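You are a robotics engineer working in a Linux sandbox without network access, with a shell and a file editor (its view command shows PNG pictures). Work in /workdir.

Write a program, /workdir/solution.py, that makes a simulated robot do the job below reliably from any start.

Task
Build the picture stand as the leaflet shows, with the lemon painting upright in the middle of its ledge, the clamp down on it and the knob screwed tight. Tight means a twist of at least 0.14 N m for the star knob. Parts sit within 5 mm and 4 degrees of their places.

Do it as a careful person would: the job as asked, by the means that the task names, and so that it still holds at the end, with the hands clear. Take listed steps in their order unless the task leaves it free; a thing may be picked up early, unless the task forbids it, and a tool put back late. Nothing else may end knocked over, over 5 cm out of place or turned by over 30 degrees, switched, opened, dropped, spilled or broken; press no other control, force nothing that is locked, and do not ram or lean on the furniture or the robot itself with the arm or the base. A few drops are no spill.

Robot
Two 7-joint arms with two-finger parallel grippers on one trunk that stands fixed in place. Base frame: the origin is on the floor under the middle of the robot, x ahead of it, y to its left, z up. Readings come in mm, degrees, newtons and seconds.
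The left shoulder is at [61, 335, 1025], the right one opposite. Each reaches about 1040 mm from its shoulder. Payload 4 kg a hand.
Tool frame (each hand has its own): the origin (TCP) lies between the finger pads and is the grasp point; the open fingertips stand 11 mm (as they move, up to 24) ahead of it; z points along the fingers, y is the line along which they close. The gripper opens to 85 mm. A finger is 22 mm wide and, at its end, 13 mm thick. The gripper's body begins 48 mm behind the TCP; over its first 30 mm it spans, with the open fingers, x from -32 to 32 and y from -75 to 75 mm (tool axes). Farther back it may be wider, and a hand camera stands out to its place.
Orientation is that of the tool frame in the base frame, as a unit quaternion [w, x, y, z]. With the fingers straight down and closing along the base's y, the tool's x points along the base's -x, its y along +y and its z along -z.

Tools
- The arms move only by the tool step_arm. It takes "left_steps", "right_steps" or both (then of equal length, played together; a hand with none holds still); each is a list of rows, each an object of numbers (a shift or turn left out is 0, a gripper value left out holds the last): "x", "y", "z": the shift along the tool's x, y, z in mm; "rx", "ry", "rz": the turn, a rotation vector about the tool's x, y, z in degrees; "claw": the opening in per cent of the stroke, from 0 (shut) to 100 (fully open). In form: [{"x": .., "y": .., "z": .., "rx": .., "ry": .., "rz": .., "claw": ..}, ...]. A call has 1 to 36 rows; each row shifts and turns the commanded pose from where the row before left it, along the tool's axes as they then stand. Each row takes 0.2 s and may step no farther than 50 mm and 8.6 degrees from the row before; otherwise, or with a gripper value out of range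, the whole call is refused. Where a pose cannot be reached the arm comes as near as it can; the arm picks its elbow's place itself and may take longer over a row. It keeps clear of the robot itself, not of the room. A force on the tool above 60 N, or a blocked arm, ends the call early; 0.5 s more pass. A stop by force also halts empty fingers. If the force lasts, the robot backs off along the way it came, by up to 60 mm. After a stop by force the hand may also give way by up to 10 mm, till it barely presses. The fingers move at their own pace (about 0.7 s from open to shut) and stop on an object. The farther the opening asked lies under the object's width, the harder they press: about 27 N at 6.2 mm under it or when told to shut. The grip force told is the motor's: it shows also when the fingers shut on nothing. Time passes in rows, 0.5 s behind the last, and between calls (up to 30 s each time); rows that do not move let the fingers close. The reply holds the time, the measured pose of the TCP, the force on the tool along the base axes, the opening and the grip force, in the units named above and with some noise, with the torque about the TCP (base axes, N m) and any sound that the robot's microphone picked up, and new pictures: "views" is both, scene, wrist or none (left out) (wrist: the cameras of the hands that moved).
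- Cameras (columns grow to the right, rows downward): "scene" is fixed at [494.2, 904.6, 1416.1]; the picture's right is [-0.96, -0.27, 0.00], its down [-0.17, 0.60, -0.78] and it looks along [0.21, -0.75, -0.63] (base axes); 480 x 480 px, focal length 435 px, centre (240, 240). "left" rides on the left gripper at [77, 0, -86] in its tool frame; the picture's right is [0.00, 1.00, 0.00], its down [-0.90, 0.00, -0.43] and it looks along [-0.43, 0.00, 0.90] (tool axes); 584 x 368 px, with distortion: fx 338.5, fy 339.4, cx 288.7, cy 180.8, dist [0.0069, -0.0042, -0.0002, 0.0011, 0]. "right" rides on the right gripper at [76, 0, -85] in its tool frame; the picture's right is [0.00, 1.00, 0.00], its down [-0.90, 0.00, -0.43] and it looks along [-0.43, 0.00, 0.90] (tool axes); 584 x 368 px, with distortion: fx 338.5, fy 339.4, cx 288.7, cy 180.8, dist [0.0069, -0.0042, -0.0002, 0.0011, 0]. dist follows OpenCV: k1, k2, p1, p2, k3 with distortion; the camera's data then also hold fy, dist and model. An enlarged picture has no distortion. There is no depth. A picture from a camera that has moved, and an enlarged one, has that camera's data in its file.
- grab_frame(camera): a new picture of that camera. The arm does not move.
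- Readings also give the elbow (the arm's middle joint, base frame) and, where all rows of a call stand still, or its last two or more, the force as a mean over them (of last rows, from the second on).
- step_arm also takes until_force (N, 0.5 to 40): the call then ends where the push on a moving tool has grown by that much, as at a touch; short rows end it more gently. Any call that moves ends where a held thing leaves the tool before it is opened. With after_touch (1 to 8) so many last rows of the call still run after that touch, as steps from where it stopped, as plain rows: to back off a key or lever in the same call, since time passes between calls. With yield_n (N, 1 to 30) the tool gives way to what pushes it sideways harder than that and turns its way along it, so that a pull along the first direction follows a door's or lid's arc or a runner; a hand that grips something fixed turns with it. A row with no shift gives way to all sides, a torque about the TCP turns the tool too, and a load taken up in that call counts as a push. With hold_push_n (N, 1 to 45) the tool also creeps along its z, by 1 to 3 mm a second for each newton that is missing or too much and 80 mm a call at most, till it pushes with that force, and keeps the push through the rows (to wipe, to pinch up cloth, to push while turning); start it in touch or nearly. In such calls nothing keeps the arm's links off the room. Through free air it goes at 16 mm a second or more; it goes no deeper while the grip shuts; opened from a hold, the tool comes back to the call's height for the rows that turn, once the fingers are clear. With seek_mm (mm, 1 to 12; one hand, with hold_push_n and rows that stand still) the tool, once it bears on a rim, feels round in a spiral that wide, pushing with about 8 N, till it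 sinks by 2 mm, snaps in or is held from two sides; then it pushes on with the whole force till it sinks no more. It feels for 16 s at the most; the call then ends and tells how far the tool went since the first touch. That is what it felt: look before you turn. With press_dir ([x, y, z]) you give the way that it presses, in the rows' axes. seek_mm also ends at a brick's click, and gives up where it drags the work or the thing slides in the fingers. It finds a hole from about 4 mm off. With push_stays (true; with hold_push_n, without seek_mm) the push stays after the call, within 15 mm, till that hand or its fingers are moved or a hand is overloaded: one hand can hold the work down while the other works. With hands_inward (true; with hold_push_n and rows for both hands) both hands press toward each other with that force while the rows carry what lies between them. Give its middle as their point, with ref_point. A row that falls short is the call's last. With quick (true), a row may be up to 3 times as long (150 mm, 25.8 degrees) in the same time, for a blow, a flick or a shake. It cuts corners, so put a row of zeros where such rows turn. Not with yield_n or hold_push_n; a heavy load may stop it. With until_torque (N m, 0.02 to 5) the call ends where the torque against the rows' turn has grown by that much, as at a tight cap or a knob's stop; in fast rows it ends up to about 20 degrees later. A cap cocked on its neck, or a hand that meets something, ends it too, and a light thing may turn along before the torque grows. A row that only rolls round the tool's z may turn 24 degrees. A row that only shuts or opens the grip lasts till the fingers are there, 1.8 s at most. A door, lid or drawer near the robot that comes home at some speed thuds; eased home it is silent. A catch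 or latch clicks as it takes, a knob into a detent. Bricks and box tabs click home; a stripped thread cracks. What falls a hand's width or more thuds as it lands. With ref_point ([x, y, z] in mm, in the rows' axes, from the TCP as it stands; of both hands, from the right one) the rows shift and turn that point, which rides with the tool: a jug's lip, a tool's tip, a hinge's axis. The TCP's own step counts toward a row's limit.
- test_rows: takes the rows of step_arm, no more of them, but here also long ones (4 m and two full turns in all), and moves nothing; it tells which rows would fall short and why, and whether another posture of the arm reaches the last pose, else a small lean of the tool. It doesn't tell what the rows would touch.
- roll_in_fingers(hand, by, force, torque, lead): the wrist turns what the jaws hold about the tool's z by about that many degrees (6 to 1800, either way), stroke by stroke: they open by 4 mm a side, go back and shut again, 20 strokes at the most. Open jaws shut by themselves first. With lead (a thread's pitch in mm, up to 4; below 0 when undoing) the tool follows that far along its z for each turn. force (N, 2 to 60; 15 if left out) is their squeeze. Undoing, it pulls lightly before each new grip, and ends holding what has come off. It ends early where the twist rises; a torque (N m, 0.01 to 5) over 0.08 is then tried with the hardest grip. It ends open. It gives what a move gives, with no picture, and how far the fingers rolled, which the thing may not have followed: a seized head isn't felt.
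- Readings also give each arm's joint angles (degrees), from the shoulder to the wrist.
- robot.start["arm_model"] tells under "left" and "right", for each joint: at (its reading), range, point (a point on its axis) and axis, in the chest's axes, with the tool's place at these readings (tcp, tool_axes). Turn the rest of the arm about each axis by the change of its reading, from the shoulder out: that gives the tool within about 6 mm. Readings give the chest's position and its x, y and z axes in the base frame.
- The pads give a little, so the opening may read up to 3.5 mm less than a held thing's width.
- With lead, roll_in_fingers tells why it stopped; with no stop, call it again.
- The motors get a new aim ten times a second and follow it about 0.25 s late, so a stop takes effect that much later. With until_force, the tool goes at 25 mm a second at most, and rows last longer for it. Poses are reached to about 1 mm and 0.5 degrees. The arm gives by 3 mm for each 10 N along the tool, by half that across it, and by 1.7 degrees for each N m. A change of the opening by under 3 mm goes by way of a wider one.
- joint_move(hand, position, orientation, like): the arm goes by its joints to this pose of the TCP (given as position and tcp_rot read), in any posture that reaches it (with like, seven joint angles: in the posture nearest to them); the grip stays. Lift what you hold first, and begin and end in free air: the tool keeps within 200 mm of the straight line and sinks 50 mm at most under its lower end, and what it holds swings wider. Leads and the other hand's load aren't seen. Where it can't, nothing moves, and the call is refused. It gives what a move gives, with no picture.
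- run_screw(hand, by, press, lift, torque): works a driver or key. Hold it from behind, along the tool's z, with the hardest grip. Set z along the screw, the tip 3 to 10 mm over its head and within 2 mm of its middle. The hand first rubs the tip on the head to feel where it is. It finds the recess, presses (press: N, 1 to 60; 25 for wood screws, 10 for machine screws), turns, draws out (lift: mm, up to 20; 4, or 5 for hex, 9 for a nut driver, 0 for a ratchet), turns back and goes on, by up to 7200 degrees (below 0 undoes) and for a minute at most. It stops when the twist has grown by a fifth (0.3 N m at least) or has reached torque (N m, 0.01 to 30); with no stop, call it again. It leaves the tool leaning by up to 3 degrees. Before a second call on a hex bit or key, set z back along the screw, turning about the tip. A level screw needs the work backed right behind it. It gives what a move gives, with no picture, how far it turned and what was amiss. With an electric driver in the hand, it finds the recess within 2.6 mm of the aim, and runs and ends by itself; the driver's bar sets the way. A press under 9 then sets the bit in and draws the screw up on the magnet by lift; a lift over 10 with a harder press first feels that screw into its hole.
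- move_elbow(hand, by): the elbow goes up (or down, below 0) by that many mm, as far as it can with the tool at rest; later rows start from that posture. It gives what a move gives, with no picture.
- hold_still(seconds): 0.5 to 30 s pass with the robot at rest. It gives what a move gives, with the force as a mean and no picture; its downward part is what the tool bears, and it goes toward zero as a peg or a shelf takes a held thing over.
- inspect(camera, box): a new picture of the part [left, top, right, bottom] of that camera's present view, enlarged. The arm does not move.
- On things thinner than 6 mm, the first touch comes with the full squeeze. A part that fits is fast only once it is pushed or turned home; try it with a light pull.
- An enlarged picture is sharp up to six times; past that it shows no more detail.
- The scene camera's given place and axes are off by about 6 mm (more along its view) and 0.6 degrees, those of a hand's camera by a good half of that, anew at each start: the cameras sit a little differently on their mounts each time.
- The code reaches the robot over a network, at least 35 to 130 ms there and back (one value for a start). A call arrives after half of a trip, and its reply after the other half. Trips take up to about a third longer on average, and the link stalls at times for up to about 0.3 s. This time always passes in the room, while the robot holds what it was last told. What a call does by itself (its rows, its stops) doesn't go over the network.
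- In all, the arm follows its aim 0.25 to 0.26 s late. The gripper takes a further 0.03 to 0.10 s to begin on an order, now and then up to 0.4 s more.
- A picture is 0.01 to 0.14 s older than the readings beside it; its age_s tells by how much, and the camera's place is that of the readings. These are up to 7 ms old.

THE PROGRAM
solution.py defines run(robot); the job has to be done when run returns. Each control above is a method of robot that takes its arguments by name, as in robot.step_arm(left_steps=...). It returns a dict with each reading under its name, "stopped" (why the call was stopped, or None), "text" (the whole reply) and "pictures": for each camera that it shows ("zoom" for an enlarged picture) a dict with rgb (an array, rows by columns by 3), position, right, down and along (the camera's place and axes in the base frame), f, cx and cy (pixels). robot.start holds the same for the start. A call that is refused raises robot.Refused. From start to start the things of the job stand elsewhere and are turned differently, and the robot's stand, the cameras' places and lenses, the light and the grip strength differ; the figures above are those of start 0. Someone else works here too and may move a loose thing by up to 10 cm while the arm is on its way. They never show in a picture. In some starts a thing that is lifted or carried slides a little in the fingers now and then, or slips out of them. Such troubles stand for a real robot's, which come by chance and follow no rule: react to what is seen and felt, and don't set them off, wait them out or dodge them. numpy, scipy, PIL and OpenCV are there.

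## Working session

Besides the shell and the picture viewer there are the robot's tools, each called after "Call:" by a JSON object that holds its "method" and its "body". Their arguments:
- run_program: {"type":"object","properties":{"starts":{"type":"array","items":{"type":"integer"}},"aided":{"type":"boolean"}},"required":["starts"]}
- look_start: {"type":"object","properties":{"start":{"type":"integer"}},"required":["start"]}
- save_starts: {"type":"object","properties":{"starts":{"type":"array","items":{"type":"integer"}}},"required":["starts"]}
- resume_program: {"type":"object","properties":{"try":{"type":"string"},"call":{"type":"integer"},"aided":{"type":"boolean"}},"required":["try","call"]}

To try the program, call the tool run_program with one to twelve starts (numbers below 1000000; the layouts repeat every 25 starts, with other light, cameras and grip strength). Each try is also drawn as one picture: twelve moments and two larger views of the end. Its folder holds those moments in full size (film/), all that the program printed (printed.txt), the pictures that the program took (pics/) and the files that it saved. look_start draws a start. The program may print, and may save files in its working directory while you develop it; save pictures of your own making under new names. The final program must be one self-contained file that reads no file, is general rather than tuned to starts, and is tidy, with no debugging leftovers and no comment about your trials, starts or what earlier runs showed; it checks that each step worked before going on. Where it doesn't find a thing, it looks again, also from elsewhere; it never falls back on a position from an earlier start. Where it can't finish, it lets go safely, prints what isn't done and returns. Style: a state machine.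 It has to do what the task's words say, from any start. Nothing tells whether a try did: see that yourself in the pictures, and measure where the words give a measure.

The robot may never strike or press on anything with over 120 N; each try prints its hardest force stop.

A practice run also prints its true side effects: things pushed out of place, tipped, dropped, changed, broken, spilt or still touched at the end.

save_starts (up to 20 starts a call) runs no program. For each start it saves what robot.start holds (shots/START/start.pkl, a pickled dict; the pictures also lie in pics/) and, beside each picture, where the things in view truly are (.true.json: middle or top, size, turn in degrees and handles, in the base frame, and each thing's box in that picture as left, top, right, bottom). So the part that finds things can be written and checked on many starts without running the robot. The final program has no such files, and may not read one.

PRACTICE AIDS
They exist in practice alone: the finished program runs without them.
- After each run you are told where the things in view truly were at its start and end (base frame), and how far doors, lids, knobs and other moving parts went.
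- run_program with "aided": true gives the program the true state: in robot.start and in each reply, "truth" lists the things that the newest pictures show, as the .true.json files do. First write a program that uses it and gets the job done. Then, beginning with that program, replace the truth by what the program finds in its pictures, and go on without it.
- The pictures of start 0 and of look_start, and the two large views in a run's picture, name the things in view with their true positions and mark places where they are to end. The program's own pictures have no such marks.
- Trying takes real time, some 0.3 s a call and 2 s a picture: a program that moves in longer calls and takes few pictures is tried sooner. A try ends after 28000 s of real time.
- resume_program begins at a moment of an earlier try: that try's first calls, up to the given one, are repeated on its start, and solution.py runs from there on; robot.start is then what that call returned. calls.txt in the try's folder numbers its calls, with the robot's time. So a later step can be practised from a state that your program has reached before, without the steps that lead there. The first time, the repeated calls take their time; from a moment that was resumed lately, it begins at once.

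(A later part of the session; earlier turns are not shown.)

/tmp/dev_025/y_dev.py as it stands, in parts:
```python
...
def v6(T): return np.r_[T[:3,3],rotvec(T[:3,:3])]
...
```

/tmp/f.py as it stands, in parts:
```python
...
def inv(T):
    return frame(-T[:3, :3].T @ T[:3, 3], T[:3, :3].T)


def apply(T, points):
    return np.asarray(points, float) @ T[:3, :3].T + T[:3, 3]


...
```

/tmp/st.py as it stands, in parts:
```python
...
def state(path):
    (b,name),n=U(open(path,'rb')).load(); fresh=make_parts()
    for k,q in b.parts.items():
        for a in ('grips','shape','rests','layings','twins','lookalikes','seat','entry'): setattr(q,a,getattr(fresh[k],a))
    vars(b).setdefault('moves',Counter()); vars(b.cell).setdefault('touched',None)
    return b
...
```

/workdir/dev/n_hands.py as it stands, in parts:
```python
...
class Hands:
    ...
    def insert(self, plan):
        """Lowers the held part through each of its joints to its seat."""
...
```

```bash
cd /workdir; export OPENBLAS_NUM_THREADS=1; cat /tmp/st.py; cat > /tmp/t21.py <<'E'
import sys,glob; sys.path.insert(0,'/tmp')
from st import *
for p in sorted(glob.glob('/workdir/runs/02[1-5]*/s_carry_*.pkl')+glob.glob('/workdir/runs/025_start36/s_recover_4*.pkl')):
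    try: (b,name),n=pickle.load(open(p,'rb'))
    except Exception as e: print(p,e); continue
    pl=b.plan
    if pl.part.name in('clamp',):
        G=pl.grasp; pts=apply(inv(G),[(0,-42.4,9),(0,-42.4,-8)])
        print(p[14:],G[1:3,3].round(),G[1:3,2].round(2),'open',pl.arm.opening,'lip x,z',pts[:,[0,2]].round().tolist())
    elif abs(pl.arm.opening-pl.width)>2.6: print(p[14:],pl.part.name,pl.width,pl.arm.opening)
E
python3 /tmp/t21.py
```

```text
# load a pickled state offline
exec(open('/workdir/dev/off.py').read()); exec(load_code(*'abcdefghijklmnop')); exec(open('/workdir/dev/y_dev.py').read())
import pickle
class U(pickle.Unpickler):
    def find_class(s,m,n):
        if n in globals() and not m.startswith(('numpy','scipy','builtins','functools')): return globals()[n]
        return super().find_class(m,n)
def state(path):
    (b,name),n=U(open(path,'rb')).load(); fresh=make_parts()
    for k,q in b.parts.items():
        for a in ('grips','shape','rests','layings','twins','lookalikes','seat','entry'): setattr(q,a,getattr(fresh[k],a))
    vars(b).setdefault('moves',Counter()); vars(b.cell).setdefault('touched',None)
    return b
from collections import Counter
def desc(grip,gs): return dict(Counter(tuple(int(v) for v in np.round(grip.poses[g][:3,2]*10))+(int(np.sign(np.round(grip.poses[g][2,0],2))),) for g in gs))
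def why(b,name):
    c=b.cell; pl=b.planner; p=b.parts[name]
    for arm in c.arms:
        sp=Space(arm.kin,c.obstacles(p),TRUNK)
        for grip in p.grips:
            al=np.arange(len(grip.cost))
            take=Choices(sp,grip.poses,grip.width,takings(p,p.pose),al,grip.width+14); put=Choices(sp,grip.poses,grip.width,[(partial(putting,w),0) for w,_ in pl.ways_in(p)],al,grip.width+14)
            both=np.intersect1d(take.grasp,put.grasp)
            print(arm.name,grip.width,len(al),'\n take',desc(grip,set(take.grasp)),'\n put',desc(grip,set(put.grasp)),'\n both',desc(grip,both))
            if len(both): print(' tracks put',desc(grip,put.tracks(both)),'take',desc(grip,take.tracks(both)))
/workdir/runs/023_start0/s_carry_113.pkl No module named '<run_path>'
/workdir/runs/023_start0/s_carry_163.pkl No module named '<run_path>'
/workdir/runs/023_start0/s_carry_214.pkl No module named '<run_path>'
/workdir/runs/023_start0/s_carry_265.pkl No module named '<run_path>'
/workdir/runs/023_start0/s_carry_311.pkl No module named '<run_path>'
/workdir/runs/023_start0/s_carry_389.pkl No module named '<run_path>'
/workdir/runs/023_start0/s_carry_43.pkl No module named '<run_path>'
/workdir/runs/023_start0/s_carry_430.pkl No module named '<run_path>'
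/workdir/runs/023_start0/s_carry_84.pkl No module named '<run_path>'
/workdir/runs/023_start2/s_carry_125.pkl No module named '<run_path>'
/workdir/runs/023_start2/s_carry_173.pkl No module named '<run_path>'
/workdir/runs/023_start2/s_carry_222.pkl No module named '<run_path>'
/workdir/runs/023_start2/s_carry_256.pkl No module named '<run_path>'
/workdir/runs/023_start2/s_carry_312.pkl No module named '<run_path>'
/workdir/runs/023_start2/s_carry_395.pkl No module named '<run_path>'
/workdir/runs/023_start2/s_carry_42.pkl No module named '<run_path>'
/workdir/runs/023_start2/s_carry_434.pkl No module named '<run_path>'
/workdir/runs/023_start2/s_carry_465.pkl No module named '<run_path>'
/workdir/runs/023_start2/s_carry_511.pkl No module named '<run_path>'
/workdir/runs/023_start2/s_carry_74.pkl No module named '<run_path>'
/workdir/runs/023_start3/s_carry_109.pkl No module named '<run_path>'
/workdir/runs/023_start3/s_carry_164.pkl No module named '<run_path>'
/workdir/runs/023_start3/s_carry_212.pkl No module named '<run_path>'
/workdir/runs/023_start3/s_carry_260.pkl No module named '<run_path>'
/workdir/runs/023_start3/s_carry_293.pkl No module named '<run_path>'
/workdir/runs/023_start3/s_carry_361.pkl No module named '<run_path>'
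/workdir/runs/023_start3/s_carry_440.pkl No module named '<run_path>'
/workdir/runs/023_start3/s_carry_482.pkl No module named '<run_path>'
/workdir/runs/023_start3/s_carry_497.pkl No module named '<run_path>'
/workdir/runs/023_start3/s_carry_537.pkl No module named '<run_path>'
/workdir/runs/023_start3/s_carry_67.pkl No module named '<run_path>'
/workdir/runs/023_start3/s_carry_81.pkl No module named '<run_path>'
/workdir/runs/023_start5/s_carry_131.pkl No module named '<run_path>'
/workdir/runs/023_start5/s_carry_180.pkl No module named '<run_path>'
/workdir/runs/023_start5/s_carry_228.pkl No module named '<run_path>'
/workdir/runs/023_start5/s_carry_262.pkl No module named '<run_path>'
/workdir/runs/023_start5/s_carry_306.pkl No module named '<run_path>'
/workdir/runs/023_start5/s_carry_388.pkl No module named '<run_path>'
/workdir/runs/023_start5/s_carry_429.pkl No module named '<run_path>'
/workdir/runs/023_start5/s_carry_473.pkl No module named '<run_path>'
/workdir/runs/023_start5/s_carry_55.pkl No module named '<run_path>'
/workdir/runs/023_start5/s_carry_86.pkl No module named '<run_path>'
/workdir/runs/023_start6/s_carry_122.pkl No module named '<run_path>'
/workdir/runs/023_start6/s_carry_172.pkl No module named '<run_path>'
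/workdir/runs/023_start6/s_carry_233.pkl No module named '<run_path>'
/workdir/runs/023_start6/s_carry_280.pkl No module named '<run_path>'
/workdir/runs/023_start6/s_carry_42.pkl No module named '<run_path>'
/workdir/runs/023_start6/s_carry_72.pkl No module named '<run_path>'
/workdir/runs/023_start7/s_carry_10004.pkl No module named '<run_path>'
/workdir/runs/023_start7/s_carry_10029.pkl No module named '<run_path>'
/workdir/runs/023_start7/s_carry_10055.pkl No module named '<run_path>'
/workdir/runs/023_start7/s_carry_10080.pkl No module named '<run_path>'
/workdir/runs/023_start7/s_carry_1009.pkl No module named '<run_path>'
/workdir/runs/023_start7/s_carry_10106.pkl No module named '<run_path>'
/workdir/runs/023_start7/s_carry_10131.pkl No module named '<run_path>'
/workdir/runs/023_start7/s_carry_10156.pkl No module named '<run_path>'
/workdir/runs/023_start7/s_carry_10181.pkl No module named '<run_path>'
/workdir/runs/023_start7/s_carry_10207.pkl No module named '<run_path>'
/workdir/runs/023_start7/s_carry_10233.pkl No module named '<run_path>'
/workdir/runs/023_start7/s_carry_10259.pkl No module named '<run_path>'
/workdir/runs/023_start7/s_carry_10284.pkl No module named '<run_path>'
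/workdir/runs/023_start7/s_carry_10309.pkl No module named '<run_path>'
/workdir/runs/023_start7/s_carry_10334.pkl No module named '<run_path>'
/workdir/runs/023_start7/s_carry_1034.pkl No module named '<run_path>'
/workdir/runs/023_start7/s_carry_10359.pkl No module named '<run_path>'
/workdir/runs/023_start7/s_carry_10385.pkl No module named '<run_path>'
/workdir/runs/023_start7/s_carry_10411.pkl No module named '<run_path>'
/workdir/runs/023_start7/s_carry_10437.pkl No module named '<run_path>'
/workdir/runs/023_start7/s_carry_10462.pkl No module named '<run_path>'
/workdir/runs/023_start7/s_carry_10488.pkl No module named '<run_path>'
/workdir/runs/023_start7/s_carry_10513.pkl No module named '<run_path>'
/workdir/runs/023_start7/s_carry_10539.pkl No module named '<run_path>'
/workdir/runs/023_start7/s_carry_10565.pkl No module named '<run_path>'
/workdir/runs/023_start7/s_carry_10590.pkl No module named '<run_path>'
/workdir/runs/023_start7/s_carry_1060.pkl No module named '<run_path>'
/workdir/runs/023_start7/s_carry_10615.pkl No module named '<run_path>'
/workdir/runs/023_start7/s_carry_10640.pkl No module named '<run_path>'
/workdir/runs/023_start7/s_carry_10666.pkl No module named '<run_path>'
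/workdir/runs/023_start7/s_carry_10692.pkl No module named '<run_path>'
/workdir/runs/023_start7/s_carry_10717.pkl No module named '<run_path>'
/workdir/runs/023_start7/s_carry_10742.pkl No module named '<run_path>'
/workdir/runs/023_start7/s_carry_10768.pkl No module named '<run_path>'
/workdir/runs/023_start7/s_carry_10794.pkl No module named '<run_path>'
/workdir/runs/023_start7/s_carry_10819.pkl No module named '<run_path>'
/workdir/runs/023_start7/s_carry_10845.pkl No module named '<run_path>'
/workdir/runs/023_start7/s_carry_1085.pkl No module named '<run_path>'
/workdir/runs/023_start7/s_carry_10870.pkl No module named '<run_path>'
/workdir/runs/023_start7/s_carry_10895.pkl No module named '<run_path>'
/workdir/runs/023_start7/s_carry_10921.pkl No module named '<run_path>'
/workdir/runs/023_start7/s_carry_10946.pkl No module named '<run_path>'
/workdir/runs/023_start7/s_carry_10971.pkl No module named '<run_path>'
/workdir/runs/023_start7/s_carry_10996.pkl No module named '<run_path>'
/workdir/runs/023_start7/s_carry_11021.pkl No module named '<run_path>'
/workdir/runs/023_start7/s_carry_11046.pkl No module named '<run_path>'
/workdir/runs/023_start7/s_carry_11071.pkl No module named '<run_path>'
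/workdir/runs/023_start7/s_carry_11096.pkl No module named '<run_path>'
/workdir/runs/023_start7/s_carry_1111.pkl No module named '<run_path>'
/workdir/runs/023_start7/s_carry_11121.pkl No module named '<run_path>'
/workdir/runs/023_start7/s_carry_11147.pkl No module named '<run_path>'
/workdir/runs/023_start7/s_carry_11173.pkl No module named '<run_path>'
/workdir/runs/023_start7/s_carry_11198.pkl No module named '<run_path>'
/workdir/runs/023_start7/s_carry_11223.pkl No module named '<run_path>'
/workdir/runs/023_start7/s_carry_1137.pkl No module named '<run_path>'
/workdir/runs/023_start7/s_carry_1163.pkl No module named '<run_path>'
/workdir/runs/023_start7/s_carry_1189.pkl No module named '<run_path>'
/workdir/runs/023_start7/s_carry_1214.pkl No module named '<run_path>'
/workdir/runs/023_start7/s_carry_1240.pkl No module named '<run_path>'
/workdir/runs/023_start7/s_carry_1266.pkl No module named '<run_path>'
/workdir/runs/023_start7/s_carry_1291.pkl No module named '<run_path>'
/workdir/runs/023_start7/s_carry_1317.pkl No module named '<run_path>'
/workdir/runs/023_start7/s_carry_1343.pkl No module named '<run_path>'
/workdir/runs/023_start7/s_carry_1369.pkl No module named '<run_path>'
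/workdir/runs/023_start7/s_carry_138.pkl No module named '<run_path>'
/workdir/runs/023_start7/s_carry_1395.pkl No module named '<run_path>'
/workdir/runs/023_start7/s_carry_1420.pkl No module named '<run_path>'
/workdir/runs/023_start7/s_carry_1445.pkl No module named '<run_path>'
/workdir/runs/023_start7/s_carry_1470.pkl No module named '<run_path>'
/workdir/runs/023_start7/s_carry_1496.pkl No module named '<run_path>'
/workdir/runs/023_start7/s_carry_1521.pkl No module named '<run_path>'
/workdir/runs/023_start7/s_carry_1546.pkl No module named '<run_path>'
/workdir/runs/023_start7/s_carry_1571.pkl No module named '<run_path>'
/workdir/runs/023_start7/s_carry_1597.pkl No module named '<run_path>'
/workdir/runs/023_start7/s_carry_1622.pkl No module named '<run_path>'
/workdir/runs/023_start7/s_carry_1648.pkl No module named '<run_path>'
/workdir/runs/023_start7/s_carry_1673.pkl No module named '<run_path>'
/workdir/runs/023_start7/s_carry_1699.pkl No module named '<run_path>'
/workdir/runs/023_start7/s_carry_1725.pkl No module named '<run_path>'
/workdir/runs/023_start7/s_carry_1751.pkl No module named '<run_path>'
/workdir/runs/023_start7/s_carry_1777.pkl No module named '<run_path>'
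/workdir/runs/023_start7/s_carry_1802.pkl No module named '<run_path>'
/workdir/runs/023_start7/s_carry_1827.pkl No module named '<run_path>'
/workdir/runs/023_start7/s_carry_1852.pkl No module named '<run_path>'
/workdir/runs/023_start7/s_carry_1877.pkl No module named '<run_path>'
/workdir/runs/023_start7/s_carry_189.pkl No module named '<run_path>'
/workdir/runs/023_start7/s_carry_1903.pkl No module named '<run_path>'
/workdir/runs/023_start7/s_carry_1929.pkl No module named '<run_path>'
/workdir/runs/023_start7/s_carry_1954.pkl No module named '<run_path>'
/workdir/runs/023_start7/s_carry_1980.pkl No module named '<run_path>'
/workdir/runs/023_start7/s_carry_2005.pkl No module named '<run_path>'
/workdir/runs/023_start7/s_carry_2030.pkl No module named '<run_path>'
/workdir/runs/023_start7/s_carry_2056.pkl No module named '<run_path>'
/workdir/runs/023_start7/s_carry_2082.pkl No module named '<run_path>'
/workdir/runs/023_start7/s_carry_2107.pkl No module named '<run_path>'
/workdir/runs/023_start7/s_carry_2133.pkl No module named '<run_path>'
/workdir/runs/023_start7/s_carry_2159.pkl No module named '<run_path>'
/workdir/runs/023_start7/s_carry_2185.pkl No module named '<run_path>'
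/workdir/runs/023_start7/s_carry_220.pkl No module named '<run_path>'
/workdir/runs/023_start7/s_carry_2211.pkl No module named '<run_path>'
/workdir/runs/023_start7/s_carry_2237.pkl No module named '<run_path>'
/workdir/runs/023_start7/s_carry_2262.pkl No module named '<run_path>'
/workdir/runs/023_start7/s_carry_2288.pkl No module named '<run_path>'
/workdir/runs/023_start7/s_carry_2314.pkl No module named '<run_path>'
/workdir/runs/023_start7/s_carry_2339.pkl No module named '<run_path>'
/workdir/runs/023_start7/s_carry_2364.pkl No module named '<run_path>'
/workdir/runs/023_start7/s_carry_2390.pkl No module named '<run_path>'
/workdir/runs/023_start7/s_carry_2416.pkl No module named '<run_path>'
/workdir/runs/023_start7/s_carry_2441.pkl No module named '<run_path>'
/workdir/runs/023_start7/s_carry_246.pkl No module named '<run_path>'
/workdir/runs/023_start7/s_carry_2466.pkl No module named '<run_path>'
/workdir/runs/023_start7/s_carry_2492.pkl No module named '<run_path>'
/workdir/runs/023_start7/s_carry_2518.pkl No module named '<run_path>'
/workdir/runs/023_start7/s_carry_2544.pkl No module named '<run_path>'
/workdir/runs/023_start7/s_carry_2570.pkl No module named '<run_path>'
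/workdir/runs/023_start7/s_carry_2596.pkl No module named '<run_path>'
/workdir/runs/023_start7/s_carry_2622.pkl No module named '<run_path>'
/workdir/runs/023_start7/s_carry_2648.pkl No module named '<run_path>'
/workdir/runs/023_start7/s_carry_2674.pkl No module named '<run_path>'
/workdir/runs/023_start7/s_carry_2700.pkl No module named '<run_path>'
/workdir/runs/023_start7/s_carry_271.pkl No module named '<run_path>'
/workdir/runs/023_start7/s_carry_2726.pkl No module named '<run_path>'
/workdir/runs/023_start7/s_carry_2752.pkl No module named '<run_path>'
/workdir/runs/023_start7/s_carry_2778.pkl No module named '<run_path>'
/workdir/runs/023_start7/s_carry_2804.pkl No module named '<run_path>'
/workdir/runs/023_start7/s_carry_2829.pkl No module named '<run_path>'
/workdir/runs/023_start7/s_carry_2854.pkl No module named '<run_path>'
/workdir/runs/023_start7/s_carry_2879.pkl No module named '<run_path>'
/workdir/runs/023_start7/s_carry_2905.pkl No module named '<run_path>'
/workdir/runs/023_start7/s_carry_2931.pkl No module named '<run_path>'
/workdir/runs/023_start7/s_carry_2956.pkl No module named '<run_path>'
/workdir/runs/023_start7/s_carry_297.pkl No module named '<run_path>'
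/workdir/runs/023_start7/s_carry_2981.pkl No module named '<run_path>'
/workdir/runs/023_start7/s_carry_3007.pkl No module named '<run_path>'
/workdir/runs/023_start7/s_carry_3032.pkl No module named '<run_path>'
/workdir/runs/023_start7/s_carry_3057.pkl No module named '<run_path>'
/workdir/runs/023_start7/s_carry_3083.pkl No module named '<run_path>'
/workdir/runs/023_start7/s_carry_3109.pkl No module named '<run_path>'
/workdir/runs/023_start7/s_carry_3135.pkl No module named '<run_path>'
/workdir/runs/023_start7/s_carry_3160.pkl No module named '<run_path>'
/workdir/runs/023_start7/s_carry_3186.pkl No module named '<run_path>'
/workdir/runs/023_start7/s_carry_3212.pkl No module named '<run_path>'
< truncated lines 216-362 >
...rry_6593.pkl No module named '<run_path>'
/workdir/runs/023_start7/s_carry_6619.pkl No module named '<run_path>'
/workdir/runs/023_start7/s_carry_6644.pkl No module named '<run_path>'
/workdir/runs/023_start7/s_carry_6669.pkl No module named '<run_path>'
/workdir/runs/023_start7/s_carry_6695.pkl No module named '<run_path>'
/workdir/runs/023_start7/s_carry_6720.pkl No module named '<run_path>'
/workdir/runs/023_start7/s_carry_6746.pkl No module named '<run_path>'
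/workdir/runs/023_start7/s_carry_6772.pkl No module named '<run_path>'
/workdir/runs/023_start7/s_carry_678.pkl No module named '<run_path>'
/workdir/runs/023_start7/s_carry_6797.pkl No module named '<run_path>'
/workdir/runs/023_start7/s_carry_6822.pkl No module named '<run_path>'
/workdir/runs/023_start7/s_carry_6848.pkl No module named '<run_path>'
/workdir/runs/023_start7/s_carry_6873.pkl No module named '<run_path>'
/workdir/runs/023_start7/s_carry_6899.pkl No module named '<run_path>'
/workdir/runs/023_start7/s_carry_6925.pkl No module named '<run_path>'
/workdir/runs/023_start7/s_carry_6951.pkl No module named '<run_path>'
/workdir/runs/023_start7/s_carry_6977.pkl No module named '<run_path>'
/workdir/runs/023_start7/s_carry_7002.pkl No module named '<run_path>'
/workdir/runs/023_start7/s_carry_7027.pkl No module named '<run_path>'
/workdir/runs/023_start7/s_carry_703.pkl No module named '<run_path>'
/workdir/runs/023_start7/s_carry_7053.pkl No module named '<run_path>'
/workdir/runs/023_start7/s_carry_7079.pkl No module named '<run_path>'
/workdir/runs/023_start7/s_carry_7105.pkl No module named '<run_path>'
/workdir/runs/023_start7/s_carry_7131.pkl No module named '<run_path>'
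/workdir/runs/023_start7/s_carry_7157.pkl No module named '<run_path>'
/workdir/runs/023_start7/s_carry_7183.pkl No module named '<run_path>'
/workdir/runs/023_start7/s_carry_7209.pkl No module named '<run_path>'
/workdir/runs/023_start7/s_carry_7235.pkl No module named '<run_path>'
/workdir/runs/023_start7/s_carry_7260.pkl No module named '<run_path>'
/workdir/runs/023_start7/s_carry_728.pkl No module named '<run_path>'
/workdir/runs/023_start7/s_carry_7285.pkl No module named '<run_path>'
/workdir/runs/023_start7/s_carry_7310.pkl No module named '<run_path>'
/workdir/runs/023_start7/s_carry_7335.pkl No module named '<run_path>'
/workdir/runs/023_start7/s_carry_7361.pkl No module named '<run_path>'
/workdir/runs/023_start7/s_carry_7386.pkl No module named '<run_path>'
/workdir/runs/023_start7/s_carry_7411.pkl No module named '<run_path>'
/workdir/runs/023_start7/s_carry_7437.pkl No module named '<run_path>'
/workdir/runs/023_start7/s_carry_7462.pkl No module named '<run_path>'
/workdir/runs/023_start7/s_carry_7487.pkl No module named '<run_path>'
/workdir/runs/023_start7/s_carry_7513.pkl No module named '<run_path>'
/workdir/runs/023_start7/s_carry_753.pkl No module named '<run_path>'
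/workdir/runs/023_start7/s_carry_7538.pkl No module named '<run_path>'
/workdir/runs/023_start7/s_carry_7564.pkl No module named '<run_path>'
/workdir/runs/023_start7/s_carry_7590.pkl No module named '<run_path>'
/workdir/runs/023_start7/s_carry_7616.pkl No module named '<run_path>'
/workdir/runs/023_start7/s_carry_7641.pkl No module named '<run_path>'
/workdir/runs/023_start7/s_carry_7666.pkl No module named '<run_path>'
/workdir/runs/023_start7/s_carry_7691.pkl No module named '<run_path>'
/workdir/runs/023_start7/s_carry_7717.pkl No module named '<run_path>'
/workdir/runs/023_start7/s_carry_7742.pkl No module named '<run_path>'
/workdir/runs/023_start7/s_carry_7767.pkl No module named '<run_path>'
/workdir/runs/023_start7/s_carry_778.pkl No module named '<run_path>'
/workdir/runs/023_start7/s_carry_7792.pkl No module named '<run_path>'
/workdir/runs/023_start7/s_carry_7817.pkl No module named '<run_path>'
/workdir/runs/023_start7/s_carry_7842.pkl No module named '<run_path>'
/workdir/runs/023_start7/s_carry_7868.pkl No module named '<run_path>'
/workdir/runs/023_start7/s_carry_7894.pkl No module named '<run_path>'
/workdir/runs/023_start7/s_carry_7919.pkl No module named '<run_path>'
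/workdir/runs/023_start7/s_carry_7944.pkl No module named '<run_path>'
/workdir/runs/023_start7/s_carry_7969.pkl No module named '<run_path>'
/workdir/runs/023_start7/s_carry_7995.pkl No module named '<run_path>'
/workdir/runs/023_start7/s_carry_8021.pkl No module named '<run_path>'
/workdir/runs/023_start7/s_carry_804.pkl No module named '<run_path>'
/workdir/runs/023_start7/s_carry_8046.pkl No module named '<run_path>'
/workdir/runs/023_start7/s_carry_8071.pkl No module named '<run_path>'
/workdir/runs/023_start7/s_carry_8096.pkl No module named '<run_path>'
/workdir/runs/023_start7/s_carry_8122.pkl No module named '<run_path>'
/workdir/runs/023_start7/s_carry_8148.pkl No module named '<run_path>'
/workdir/runs/023_start7/s_carry_8174.pkl No module named '<run_path>'
/workdir/runs/023_start7/s_carry_8200.pkl No module named '<run_path>'
/workdir/runs/023_start7/s_carry_8226.pkl No module named '<run_path>'
/workdir/runs/023_start7/s_carry_8252.pkl No module named '<run_path>'
/workdir/runs/023_start7/s_carry_8278.pkl No module named '<run_path>'
/workdir/runs/023_start7/s_carry_830.pkl No module named '<run_path>'
/workdir/runs/023_start7/s_carry_8304.pkl No module named '<run_path>'
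/workdir/runs/023_start7/s_carry_8330.pkl No module named '<run_path>'
/workdir/runs/023_start7/s_carry_8356.pkl No module named '<run_path>'
/workdir/runs/023_start7/s_carry_8381.pkl No module named '<run_path>'
/workdir/runs/023_start7/s_carry_8407.pkl No module named '<run_path>'
/workdir/runs/023_start7/s_carry_8432.pkl No module named '<run_path>'
/workdir/runs/023_start7/s_carry_8457.pkl No module named '<run_path>'
/workdir/runs/023_start7/s_carry_8483.pkl No module named '<run_path>'
/workdir/runs/023_start7/s_carry_8508.pkl No module named '<run_path>'
/workdir/runs/023_start7/s_carry_8533.pkl No module named '<run_path>'
/workdir/runs/023_start7/s_carry_855.pkl No module named '<run_path>'
/workdir/runs/023_start7/s_carry_8558.pkl No module named '<run_path>'
/workdir/runs/023_start7/s_carry_8583.pkl No module named '<run_path>'
/workdir/runs/023_start7/s_carry_8608.pkl No module named '<run_path>'
/workdir/runs/023_start7/s_carry_8633.pkl No module named '<run_path>'
/workdir/runs/023_start7/s_carry_8658.pkl No module named '<run_path>'
/workdir/runs/023_start7/s_carry_8684.pkl No module named '<run_path>'
/workdir/runs/023_start7/s_carry_8709.pkl No module named '<run_path>'
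/workdir/runs/023_start7/s_carry_8734.pkl No module named '<run_path>'
/workdir/runs/023_start7/s_carry_8759.pkl No module named '<run_path>'
/workdir/runs/023_start7/s_carry_8784.pkl No module named '<run_path>'
/workdir/runs/023_start7/s_carry_88.pkl No module named '<run_path>'
/workdir/runs/023_start7/s_carry_880.pkl No module named '<run_path>'
/workdir/runs/023_start7/s_carry_8810.pkl No module named '<run_path>'
/workdir/runs/023_start7/s_carry_8835.pkl No module named '<run_path>'
/workdir/runs/023_start7/s_carry_8860.pkl No module named '<run_path>'
/workdir/runs/023_start7/s_carry_8885.pkl No module named '<run_path>'
/workdir/runs/023_start7/s_carry_8910.pkl No module named '<run_path>'
/workdir/runs/023_start7/s_carry_8935.pkl No module named '<run_path>'
/workdir/runs/023_start7/s_carry_8961.pkl No module named '<run_path>'
/workdir/runs/023_start7/s_carry_8987.pkl No module named '<run_path>'
/workdir/runs/023_start7/s_carry_9012.pkl No module named '<run_path>'
/workdir/runs/023_start7/s_carry_9037.pkl No module named '<run_path>'
/workdir/runs/023_start7/s_carry_906.pkl No module named '<run_path>'
/workdir/runs/023_start7/s_carry_9063.pkl No module named '<run_path>'
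/workdir/runs/023_start7/s_carry_9088.pkl No module named '<run_path>'
/workdir/runs/023_start7/s_carry_9113.pkl No module named '<run_path>'
/workdir/runs/023_start7/s_carry_9139.pkl No module named '<run_path>'
/workdir/runs/023_start7/s_carry_9165.pkl No module named '<run_path>'
/workdir/runs/023_start7/s_carry_9191.pkl No module named '<run_path>'
/workdir/runs/023_start7/s_carry_9217.pkl No module named '<run_path>'
/workdir/runs/023_start7/s_carry_9242.pkl No module named '<run_path>'
/workdir/runs/023_start7/s_carry_9267.pkl No module named '<run_path>'
/workdir/runs/023_start7/s_carry_9292.pkl No module named '<run_path>'
/workdir/runs/023_start7/s_carry_9317.pkl No module named '<run_path>'
/workdir/runs/023_start7/s_carry_932.pkl No module named '<run_path>'
/workdir/runs/023_start7/s_carry_9342.pkl No module named '<run_path>'
/workdir/runs/023_start7/s_carry_9368.pkl No module named '<run_path>'
/workdir/runs/023_start7/s_carry_9394.pkl No module named '<run_path>'
/workdir/runs/023_start7/s_carry_9419.pkl No module named '<run_path>'
/workdir/runs/023_start7/s_carry_9445.pkl No module named '<run_path>'
/workdir/runs/023_start7/s_carry_9470.pkl No module named '<run_path>'
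/workdir/runs/023_start7/s_carry_9496.pkl No module named '<run_path>'
/workdir/runs/023_start7/s_carry_9521.pkl No module named '<run_path>'
/workdir/runs/023_start7/s_carry_9547.pkl No module named '<run_path>'
/workdir/runs/023_start7/s_carry_9572.pkl No module named '<run_path>'
/workdir/runs/023_start7/s_carry_958.pkl No module named '<run_path>'
/workdir/runs/023_start7/s_carry_9597.pkl No module named '<run_path>'
/workdir/runs/023_start7/s_carry_9623.pkl No module named '<run_path>'
/workdir/runs/023_start7/s_carry_9648.pkl No module named '<run_path>'
/workdir/runs/023_start7/s_carry_9674.pkl No module named '<run_path>'
/workdir/runs/023_start7/s_carry_9699.pkl No module named '<run_path>'
/workdir/runs/023_start7/s_carry_9724.pkl No module named '<run_path>'
/workdir/runs/023_start7/s_carry_9749.pkl No module named '<run_path>'
/workdir/runs/023_start7/s_carry_9774.pkl No module named '<run_path>'
/workdir/runs/023_start7/s_carry_9799.pkl No module named '<run_path>'
/workdir/runs/023_start7/s_carry_9825.pkl No module named '<run_path>'
/workdir/runs/023_start7/s_carry_984.pkl No module named '<run_path>'
/workdir/runs/023_start7/s_carry_9850.pkl No module named '<run_path>'
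/workdir/runs/023_start7/s_carry_9876.pkl No module named '<run_path>'
/workdir/runs/023_start7/s_carry_9902.pkl No module named '<run_path>'
/workdir/runs/023_start7/s_carry_9927.pkl No module named '<run_path>'
/workdir/runs/023_start7/s_carry_9952.pkl No module named '<run_path>'
/workdir/runs/023_start7/s_carry_9978.pkl No module named '<run_path>'
/workdir/runs/024_start10/s_carry_66.pkl No module named '<run_path>'
/workdir/runs/024_start4/s_carry_65.pkl No module named '<run_path>'
/workdir/runs/024_start6/s_carry_65.pkl No module named '<run_path>'
/workdir/runs/025_start25/s_carry_100.pkl No module named '<run_path>'
/workdir/runs/025_start25/s_carry_148.pkl No module named '<run_path>'
/workdir/runs/025_start25/s_carry_212.pkl No module named '<run_path>'
/workdir/runs/025_start25/s_carry_262.pkl No module named '<run_path>'
/workdir/runs/025_start25/s_carry_306.pkl No module named '<run_path>'
/workdir/runs/025_start25/s_carry_391.pkl No module named '<run_path>'
/workdir/runs/025_start25/s_carry_42.pkl No module named '<run_path>'
/workdir/runs/025_start25/s_carry_431.pkl No module named '<run_path>'
/workdir/runs/025_start25/s_carry_477.pkl No module named '<run_path>'
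/workdir/runs/025_start25/s_carry_72.pkl No module named '<run_path>'
/workdir/runs/025_start26/s_carry_124.pkl No module named '<run_path>'
/workdir/runs/025_start26/s_carry_176.pkl No module named '<run_path>'
/workdir/runs/025_start26/s_carry_230.pkl No module named '<run_path>'
/workdir/runs/025_start26/s_carry_284.pkl No module named '<run_path>'
/workdir/runs/025_start26/s_carry_346.pkl No module named '<run_path>'
/workdir/runs/025_start26/s_carry_429.pkl No module named '<run_path>'
/workdir/runs/025_start26/s_carry_43.pkl No module named '<run_path>'
/workdir/runs/025_start26/s_carry_468.pkl No module named '<run_path>'
/workdir/runs/025_start26/s_carry_510.pkl No module named '<run_path>'
/workdir/runs/025_start26/s_carry_72.pkl No module named '<run_path>'
/workdir/runs/025_start31/s_carry_125.pkl No module named '<run_path>'
/workdir/runs/025_start31/s_carry_177.pkl No module named '<run_path>'
/workdir/runs/025_start31/s_carry_236.pkl No module named '<run_path>'
/workdir/runs/025_start31/s_carry_281.pkl No module named '<run_path>'
/workdir/runs/025_start31/s_carry_362.pkl No module named '<run_path>'
/workdir/runs/025_start31/s_carry_404.pkl No module named '<run_path>'
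/workdir/runs/025_start31/s_carry_44.pkl No module named '<run_path>'
/workdir/runs/025_start31/s_carry_446.pkl No module named '<run_path>'
/workdir/runs/025_start31/s_carry_74.pkl No module named '<run_path>'
/workdir/runs/025_start32/s_carry_115.pkl No module named '<run_path>'
/workdir/runs/025_start32/s_carry_163.pkl No module named '<run_path>'
/workdir/runs/025_start32/s_carry_218.pkl No module named '<run_path>'
/workdir/runs/025_start32/s_carry_268.pkl No module named '<run_path>'
/workdir/runs/025_start32/s_carry_315.pkl No module named '<run_path>'
/workdir/runs/025_start32/s_carry_372.pkl No module named '<run_path>'
/workdir/runs/025_start32/s_carry_413.pkl No module named '<run_path>'
/workdir/runs/025_start32/s_carry_43.pkl No module named '<run_path>'
/workdir/runs/025_start32/s_carry_456.pkl No module named '<run_path>'
/workdir/runs/025_start34/s_carry_133.pkl No module named '<run_path>'
/workdir/runs/025_start34/s_carry_187.pkl No module named '<run_path>'
/workdir/runs/025_start34/s_carry_240.pkl No module named '<run_path>'
/workdir/runs/025_start34/s_carry_294.pkl No module named '<run_path>'
/workdir/runs/025_start34/s_carry_347.pkl No module named '<run_path>'
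/workdir/runs/025_start34/s_carry_401.pkl No module named '<run_path>'
/workdir/runs/025_start34/s_carry_43.pkl No module named '<run_path>'
/workdir/runs/025_start34/s_carry_454.pkl No module named '<run_path>'
/workdir/runs/025_start34/s_carry_75.pkl No module named '<run_path>'
/workdir/runs/025_start36/s_carry_168.pkl No module named '<run_path>'
/workdir/runs/025_start36/s_carry_217.pkl No module named '<run_path>'
/workdir/runs/025_start36/s_carry_252.pkl No module named '<run_path>'
/workdir/runs/025_start36/s_carry_294.pkl No module named '<run_path>'
/workdir/runs/025_start36/s_carry_371.pkl No module named '<run_path>'
/workdir/runs/025_start36/s_carry_44.pkl No module named '<run_path>'
/workdir/runs/025_start36/s_carry_94.pkl No module named '<run_path>'
/workdir/runs/025_start36/s_recover_413.pkl No module named '<run_path>'
/workdir/runs/025_start36/s_recover_425.pkl No module named '<run_path>'
/workdir/runs/025_start36/s_recover_438.pkl No module named '<run_path>'
/workdir/runs/025_start36/s_recover_449.pkl No module named '<run_path>'
/workdir/runs/025_start36/s_recover_464.pkl No module named '<run_path>'
/workdir/runs/025_start36/s_recover_475.pkl No module named '<run_path>'
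```

```bash
cd /workdir; export OPENBLAS_NUM_THREADS=1; rm -f runs/023_start7/s_*_????.pkl runs/023_start7/s_*_?????.pkl; sed -i "s/try: (b,name),n=pickle.load(open(p,'rb'))/try: (b,name),n=U(open(p,'rb')).load()/; s/except Exception as e: print(p,e); continue/except Exception as e: continue/" /tmp/t21.py; python3 /tmp/t21.py 2>&1 | grep -v start7 | head -40
```

```text
023_start0/s_carry_430.pkl [-8. 27.] [1. 0.] open 50.2 lip x,z [[18.0, -35.0], [35.0, -35.0]]
023_start2/s_carry_434.pkl [-13.  14.] [0.71 0.71] open 53.3 lip x,z [[17.0, -25.0], [5.0, -37.0]]
023_start2/s_carry_465.pkl [-8. 27.] [1. 0.] open 50.3 lip x,z [[18.0, -35.0], [35.0, -35.0]]
023_start3/s_carry_482.pkl [-17.  31.] [0.97 0.26] open 50.0 lip x,z [[-15.0, -30.0], [-32.0, -35.0]]
023_start3/s_carry_497.pkl [-27.  33.] [0.97 0.26] open 50.0 lip x,z [[-19.0, -21.0], [-35.0, -25.0]]
023_start5/s_carry_429.pkl [-8. 27.] [1. 0.] open 50.2 lip x,z [[18.0, -35.0], [35.0, -35.0]]
023_start5/s_carry_55.pkl [-15.  18.] [0.87 0.5 ] open 53.4 lip x,z [[6.0, -28.0], [-9.0, -36.0]]
025_start25/s_carry_431.pkl [-8. 27.] [1. 0.] open 50.3 lip x,z [[18.0, -35.0], [35.0, -35.0]]
025_start26/s_carry_468.pkl [-12.  33.] [0.97 0.26] open 49.9 lip x,z [[-15.0, -35.0], [-32.0, -40.0]]
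025_start31/s_carry_404.pkl [-12.  33.] [0.97 0.26] open 50.3 lip x,z [[-15.0, -35.0], [-32.0, -40.0]]
025_start32/s_carry_413.pkl [-12.  30.] [ 0.97 -0.26] open 49.8 lip x,z [[28.0, -24.0], [45.0, -19.0]]
025_start36/s_recover_413.pkl [-12.  24.] [0.97 0.26] open 56.9 lip x,z [[6.0, -33.0], [23.0, -37.0]]
025_start36/s_recover_425.pkl [-12.  24.] [0.97 0.26] open 56.9 lip x,z [[6.0, -33.0], [23.0, -37.0]]
025_start36/s_recover_438.pkl [-12.  24.] [0.97 0.26] open 56.5 lip x,z [[6.0, -33.0], [23.0, -37.0]]
025_start36/s_recover_449.pkl [-12.  24.] [0.97 0.26] open 56.5 lip x,z [[6.0, -33.0], [23.0, -37.0]]
025_start36/s_recover_464.pkl [-15.  18.] [0.87 0.5 ] open 54.9 lip x,z [[6.0, -28.0], [-9.0, -36.0]]
025_start36/s_recover_475.pkl [-15.  18.] [0.87 0.5 ] open 54.8 lip x,z [[6.0, -28.0], [-9.0, -36.0]]
```

```bash
cd /workdir; export OPENBLAS_NUM_THREADS=1; cat > /tmp/t22.py <<'E'
import sys,glob; sys.path.insert(0,'/tmp')
from st import *
b=state('/workdir/runs/025_start26/s_recover_281.pkl'); a=b.plan.arm
print(a.joints, v6(inv(a.pose)@a.aim), (a.aim-a.pose)[:3,3]); print(b.plan.put_track.round()); print(vars(a.kin).keys()); print(a.kin.low if hasattr(a.kin,'low') else '', a.kin.high if hasattr(a.kin,'high') else '')
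print(b.cell.rig.readings['text'])
E
python3 /tmp/t22.py 2>&1 | head -50; sed -n 1,201p dev/d_plan.py | awk '/def tracks/,/def route/' | head -60
```

```text
[ 44.   41.3  11.2  99.3  40.   22.1 100.4] [ 3.19 -0.35  4.13 -0.08  0.06 -0.18] [-0.56 -0.41 -5.18]
[[ 33.  29.  -0.  65.  23.  62. 133.]
 [ 33.  29.   1.  71.  25.  56. 130.]
 [ 34.  29.   1.  76.  26.  51. 127.]
 [ 36.  30.   2.  81.  28.  46. 123.]
 [ 37.  31.   4.  86.  30.  42. 120.]
 [ 39.  32.   6.  90.  32.  37. 116.]
 [ 41.  34.   8.  93.  34.  32. 111.]
 [ 43.  37.  10.  96.  36.  27. 107.]
 [ 46.  40.  14.  99.  38.  22. 102.]
 [ 49.  43.  18. 101.  40.  17.  98.]
 [ 50.  40.  17. 102.  40.  20.  98.]
 [ 51.  35.  16. 104.  39.  23.  99.]]
dict_keys(['root', 'links', 'sign', 'tool', 'low', 'high', 'shoulder', 'upper', 'fore', 'hand'])
[-175. -126. -175.    2. -175. -117. -175.] [175. 126. 175. 145. 175. 117. 175.]
t: 520.5
left_position: [601.2, 64.9, 835.3]
left_tcp_rot: [0.267, -0.063, 0.961, 0.019]
left_ft_force: [2.1, 0.1, -1.8]
left_ft_torque: [-0.03, -0.17, 0.0]
left_finger_gap: 51.8
left_gripper_force: 38.3
left_joint angles: [44.0, 41.3, 11.2, 99.3, 40.0, 22.1, 100.4]
left_elbow: [261.5, 139.8, 1341.9]
right_position: [659.3, -131.8, 1056.7]
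right_tcp_rot: [-0.418, 0.85, -0.298, -0.12]
right_ft_force: [0.9, 1.2, -0.1]
right_ft_torque: [0.02, 0.02, 0.02]
right_finger_gap: 85.3
right_gripper_force: 0.0
right_joint angles: [13.1, 45.6, 37.8, 64.3, -75.1, 96.2, -14.8]
right_elbow: [356.4, -269.7, 1313.7]
left joints allow a turn about the tool's z of: [90.0, -360.0]
chest position: [0.2, -0.0, 1024.9]
chest axes: [[1.0, 0.0, -0.0001], [0.0, 1.0, 0.0], [0.0001, 0.0, 1.0]]
    def tracks(self, paths, near=None):
        """For each tool path (n, m, 4, 4) that the arm can follow: (its index, a cost, the joint track).

        Near holds a posture for each path that its track should stay close to.
        """
        if not len(paths):
            return []
        index, q, swivel, _ = self.postures(paths[:, 0], 8.0)
        if not len(q):
            return []
        track = np.concatenate([q[:, None], self.follow(q, paths[index, 1:])], 1)
        margin = self.kin.margin(track).min(1)
        cost = np.maximum(25.0 - margin, 0.0) + 0.12 * np.abs(swivel)
        cost += 0.3 * np.maximum(20.0 - np.abs(track[..., 5]).min(1), 0.0)
        cost += 0.1 * np.abs(np.diff(track, axis=1)).max(2).sum(1)
        if near is not None:
            cost += 0.12 * np.linalg.norm((q - near[index]) * JOINT_COST, axis=1)
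        found = []
        for i in np.unique(index[margin > 6.0]):
            rows = np.flatnonzero((index == i) & (margin > 6.0))
            for row in rows[np.argsort(cost[rows])][:8]:
                room = self.clearance(track[row, ::2], 30.0, False).min()
                if room > 8.0 and self.clearance(q[row], 10.0)[0] > 6.0:
                    found.append((i, cost[row] + 0.5 * (30.0 - room), track[row]))
                    if room > 25.0:
                        break
        return found

    def segment_free(self, a, b, need):
        steps = max(2, int(np.abs(b - a) @ (0.5, 0.5, 0.4, 0.4, 0.25, 0.25, 0.15)) + 2)
        q = np.linspace(a, b, steps)
        return all((self.clearance(part, 30.0) >= need(part)).all()
                   for part in (q[::4], q[2::4], q[1::2]) if len(part))

    def room_needed(self, start, goal, room=22.0):
        """The room to ask for at postures on a way; it grows from what the way's ends have."""
        ends = np.array([start, goal])
        have = np.minimum(self.clearance(ends) - 1.5, room)
        return lambda q: np.minimum((have + 0.6 * np.abs(q[:, None] - ends).max(2)).min(1), room)

    def arches(self, start, goal, point, rng, count=900):
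        """Joint paths that take a point of the tool along arches over the straight line, and that point's places."""
        t = np.linspace(0.0, 1.0, int(np.clip(np.abs(goal - start).max() / 40.0 + 3.5, 4, 7)))[:, None]
        t_warped = t ** np.exp(rng.uniform(-0.5, 0.5, (count, 1, 1)))
        bulge = np.sin(np.pi * t).clip(0.0) ** 0.6 * rng.uniform(0.0, 1.0, (count, 1, 1))
        a, b = self.kin.forward(np.array([start, goal]))[0][:, :3] @ np.r_[point, 1.0]
        places = a + t * (b - a) + bulge * rng.uniform((-200.0, -200.0, -80.0), (120.0, 200.0, 320.0), (count, 1, 3))
        q = (start + t_warped * (goal - start) + 25.0 * bulge * rng.normal(size=(count, 1, 7))).reshape(-1, 7)
        for _ in range(8):
            T, points, axes = self.kin.forward(q, True)
            reached = T[:, :3] @ np.r_[point, 1.0]
            Jt = np.cross(axes, reached[:, None] - points[:, :7])
            miss = (places.reshape(-1, 3) - reached)[..., None]
            q = q + np.degrees(Jt @ np.linalg.solve(Jt.transpose(0, 2, 1) @ Jt + 1e4 * np.eye(3), miss))[..., 0]
        q = q.reshape(count, -1, 7)
        ok = self.kin.margin(q[:, 1:-1]).min(1) > 5.0
        return q[ok], reached.reshape(count, -1, 3)[ok]

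    def carrying(self, start, goal, point, risk, rng):
        """Joint waypoints that carry the point by a short way of little risk, or None."""
```

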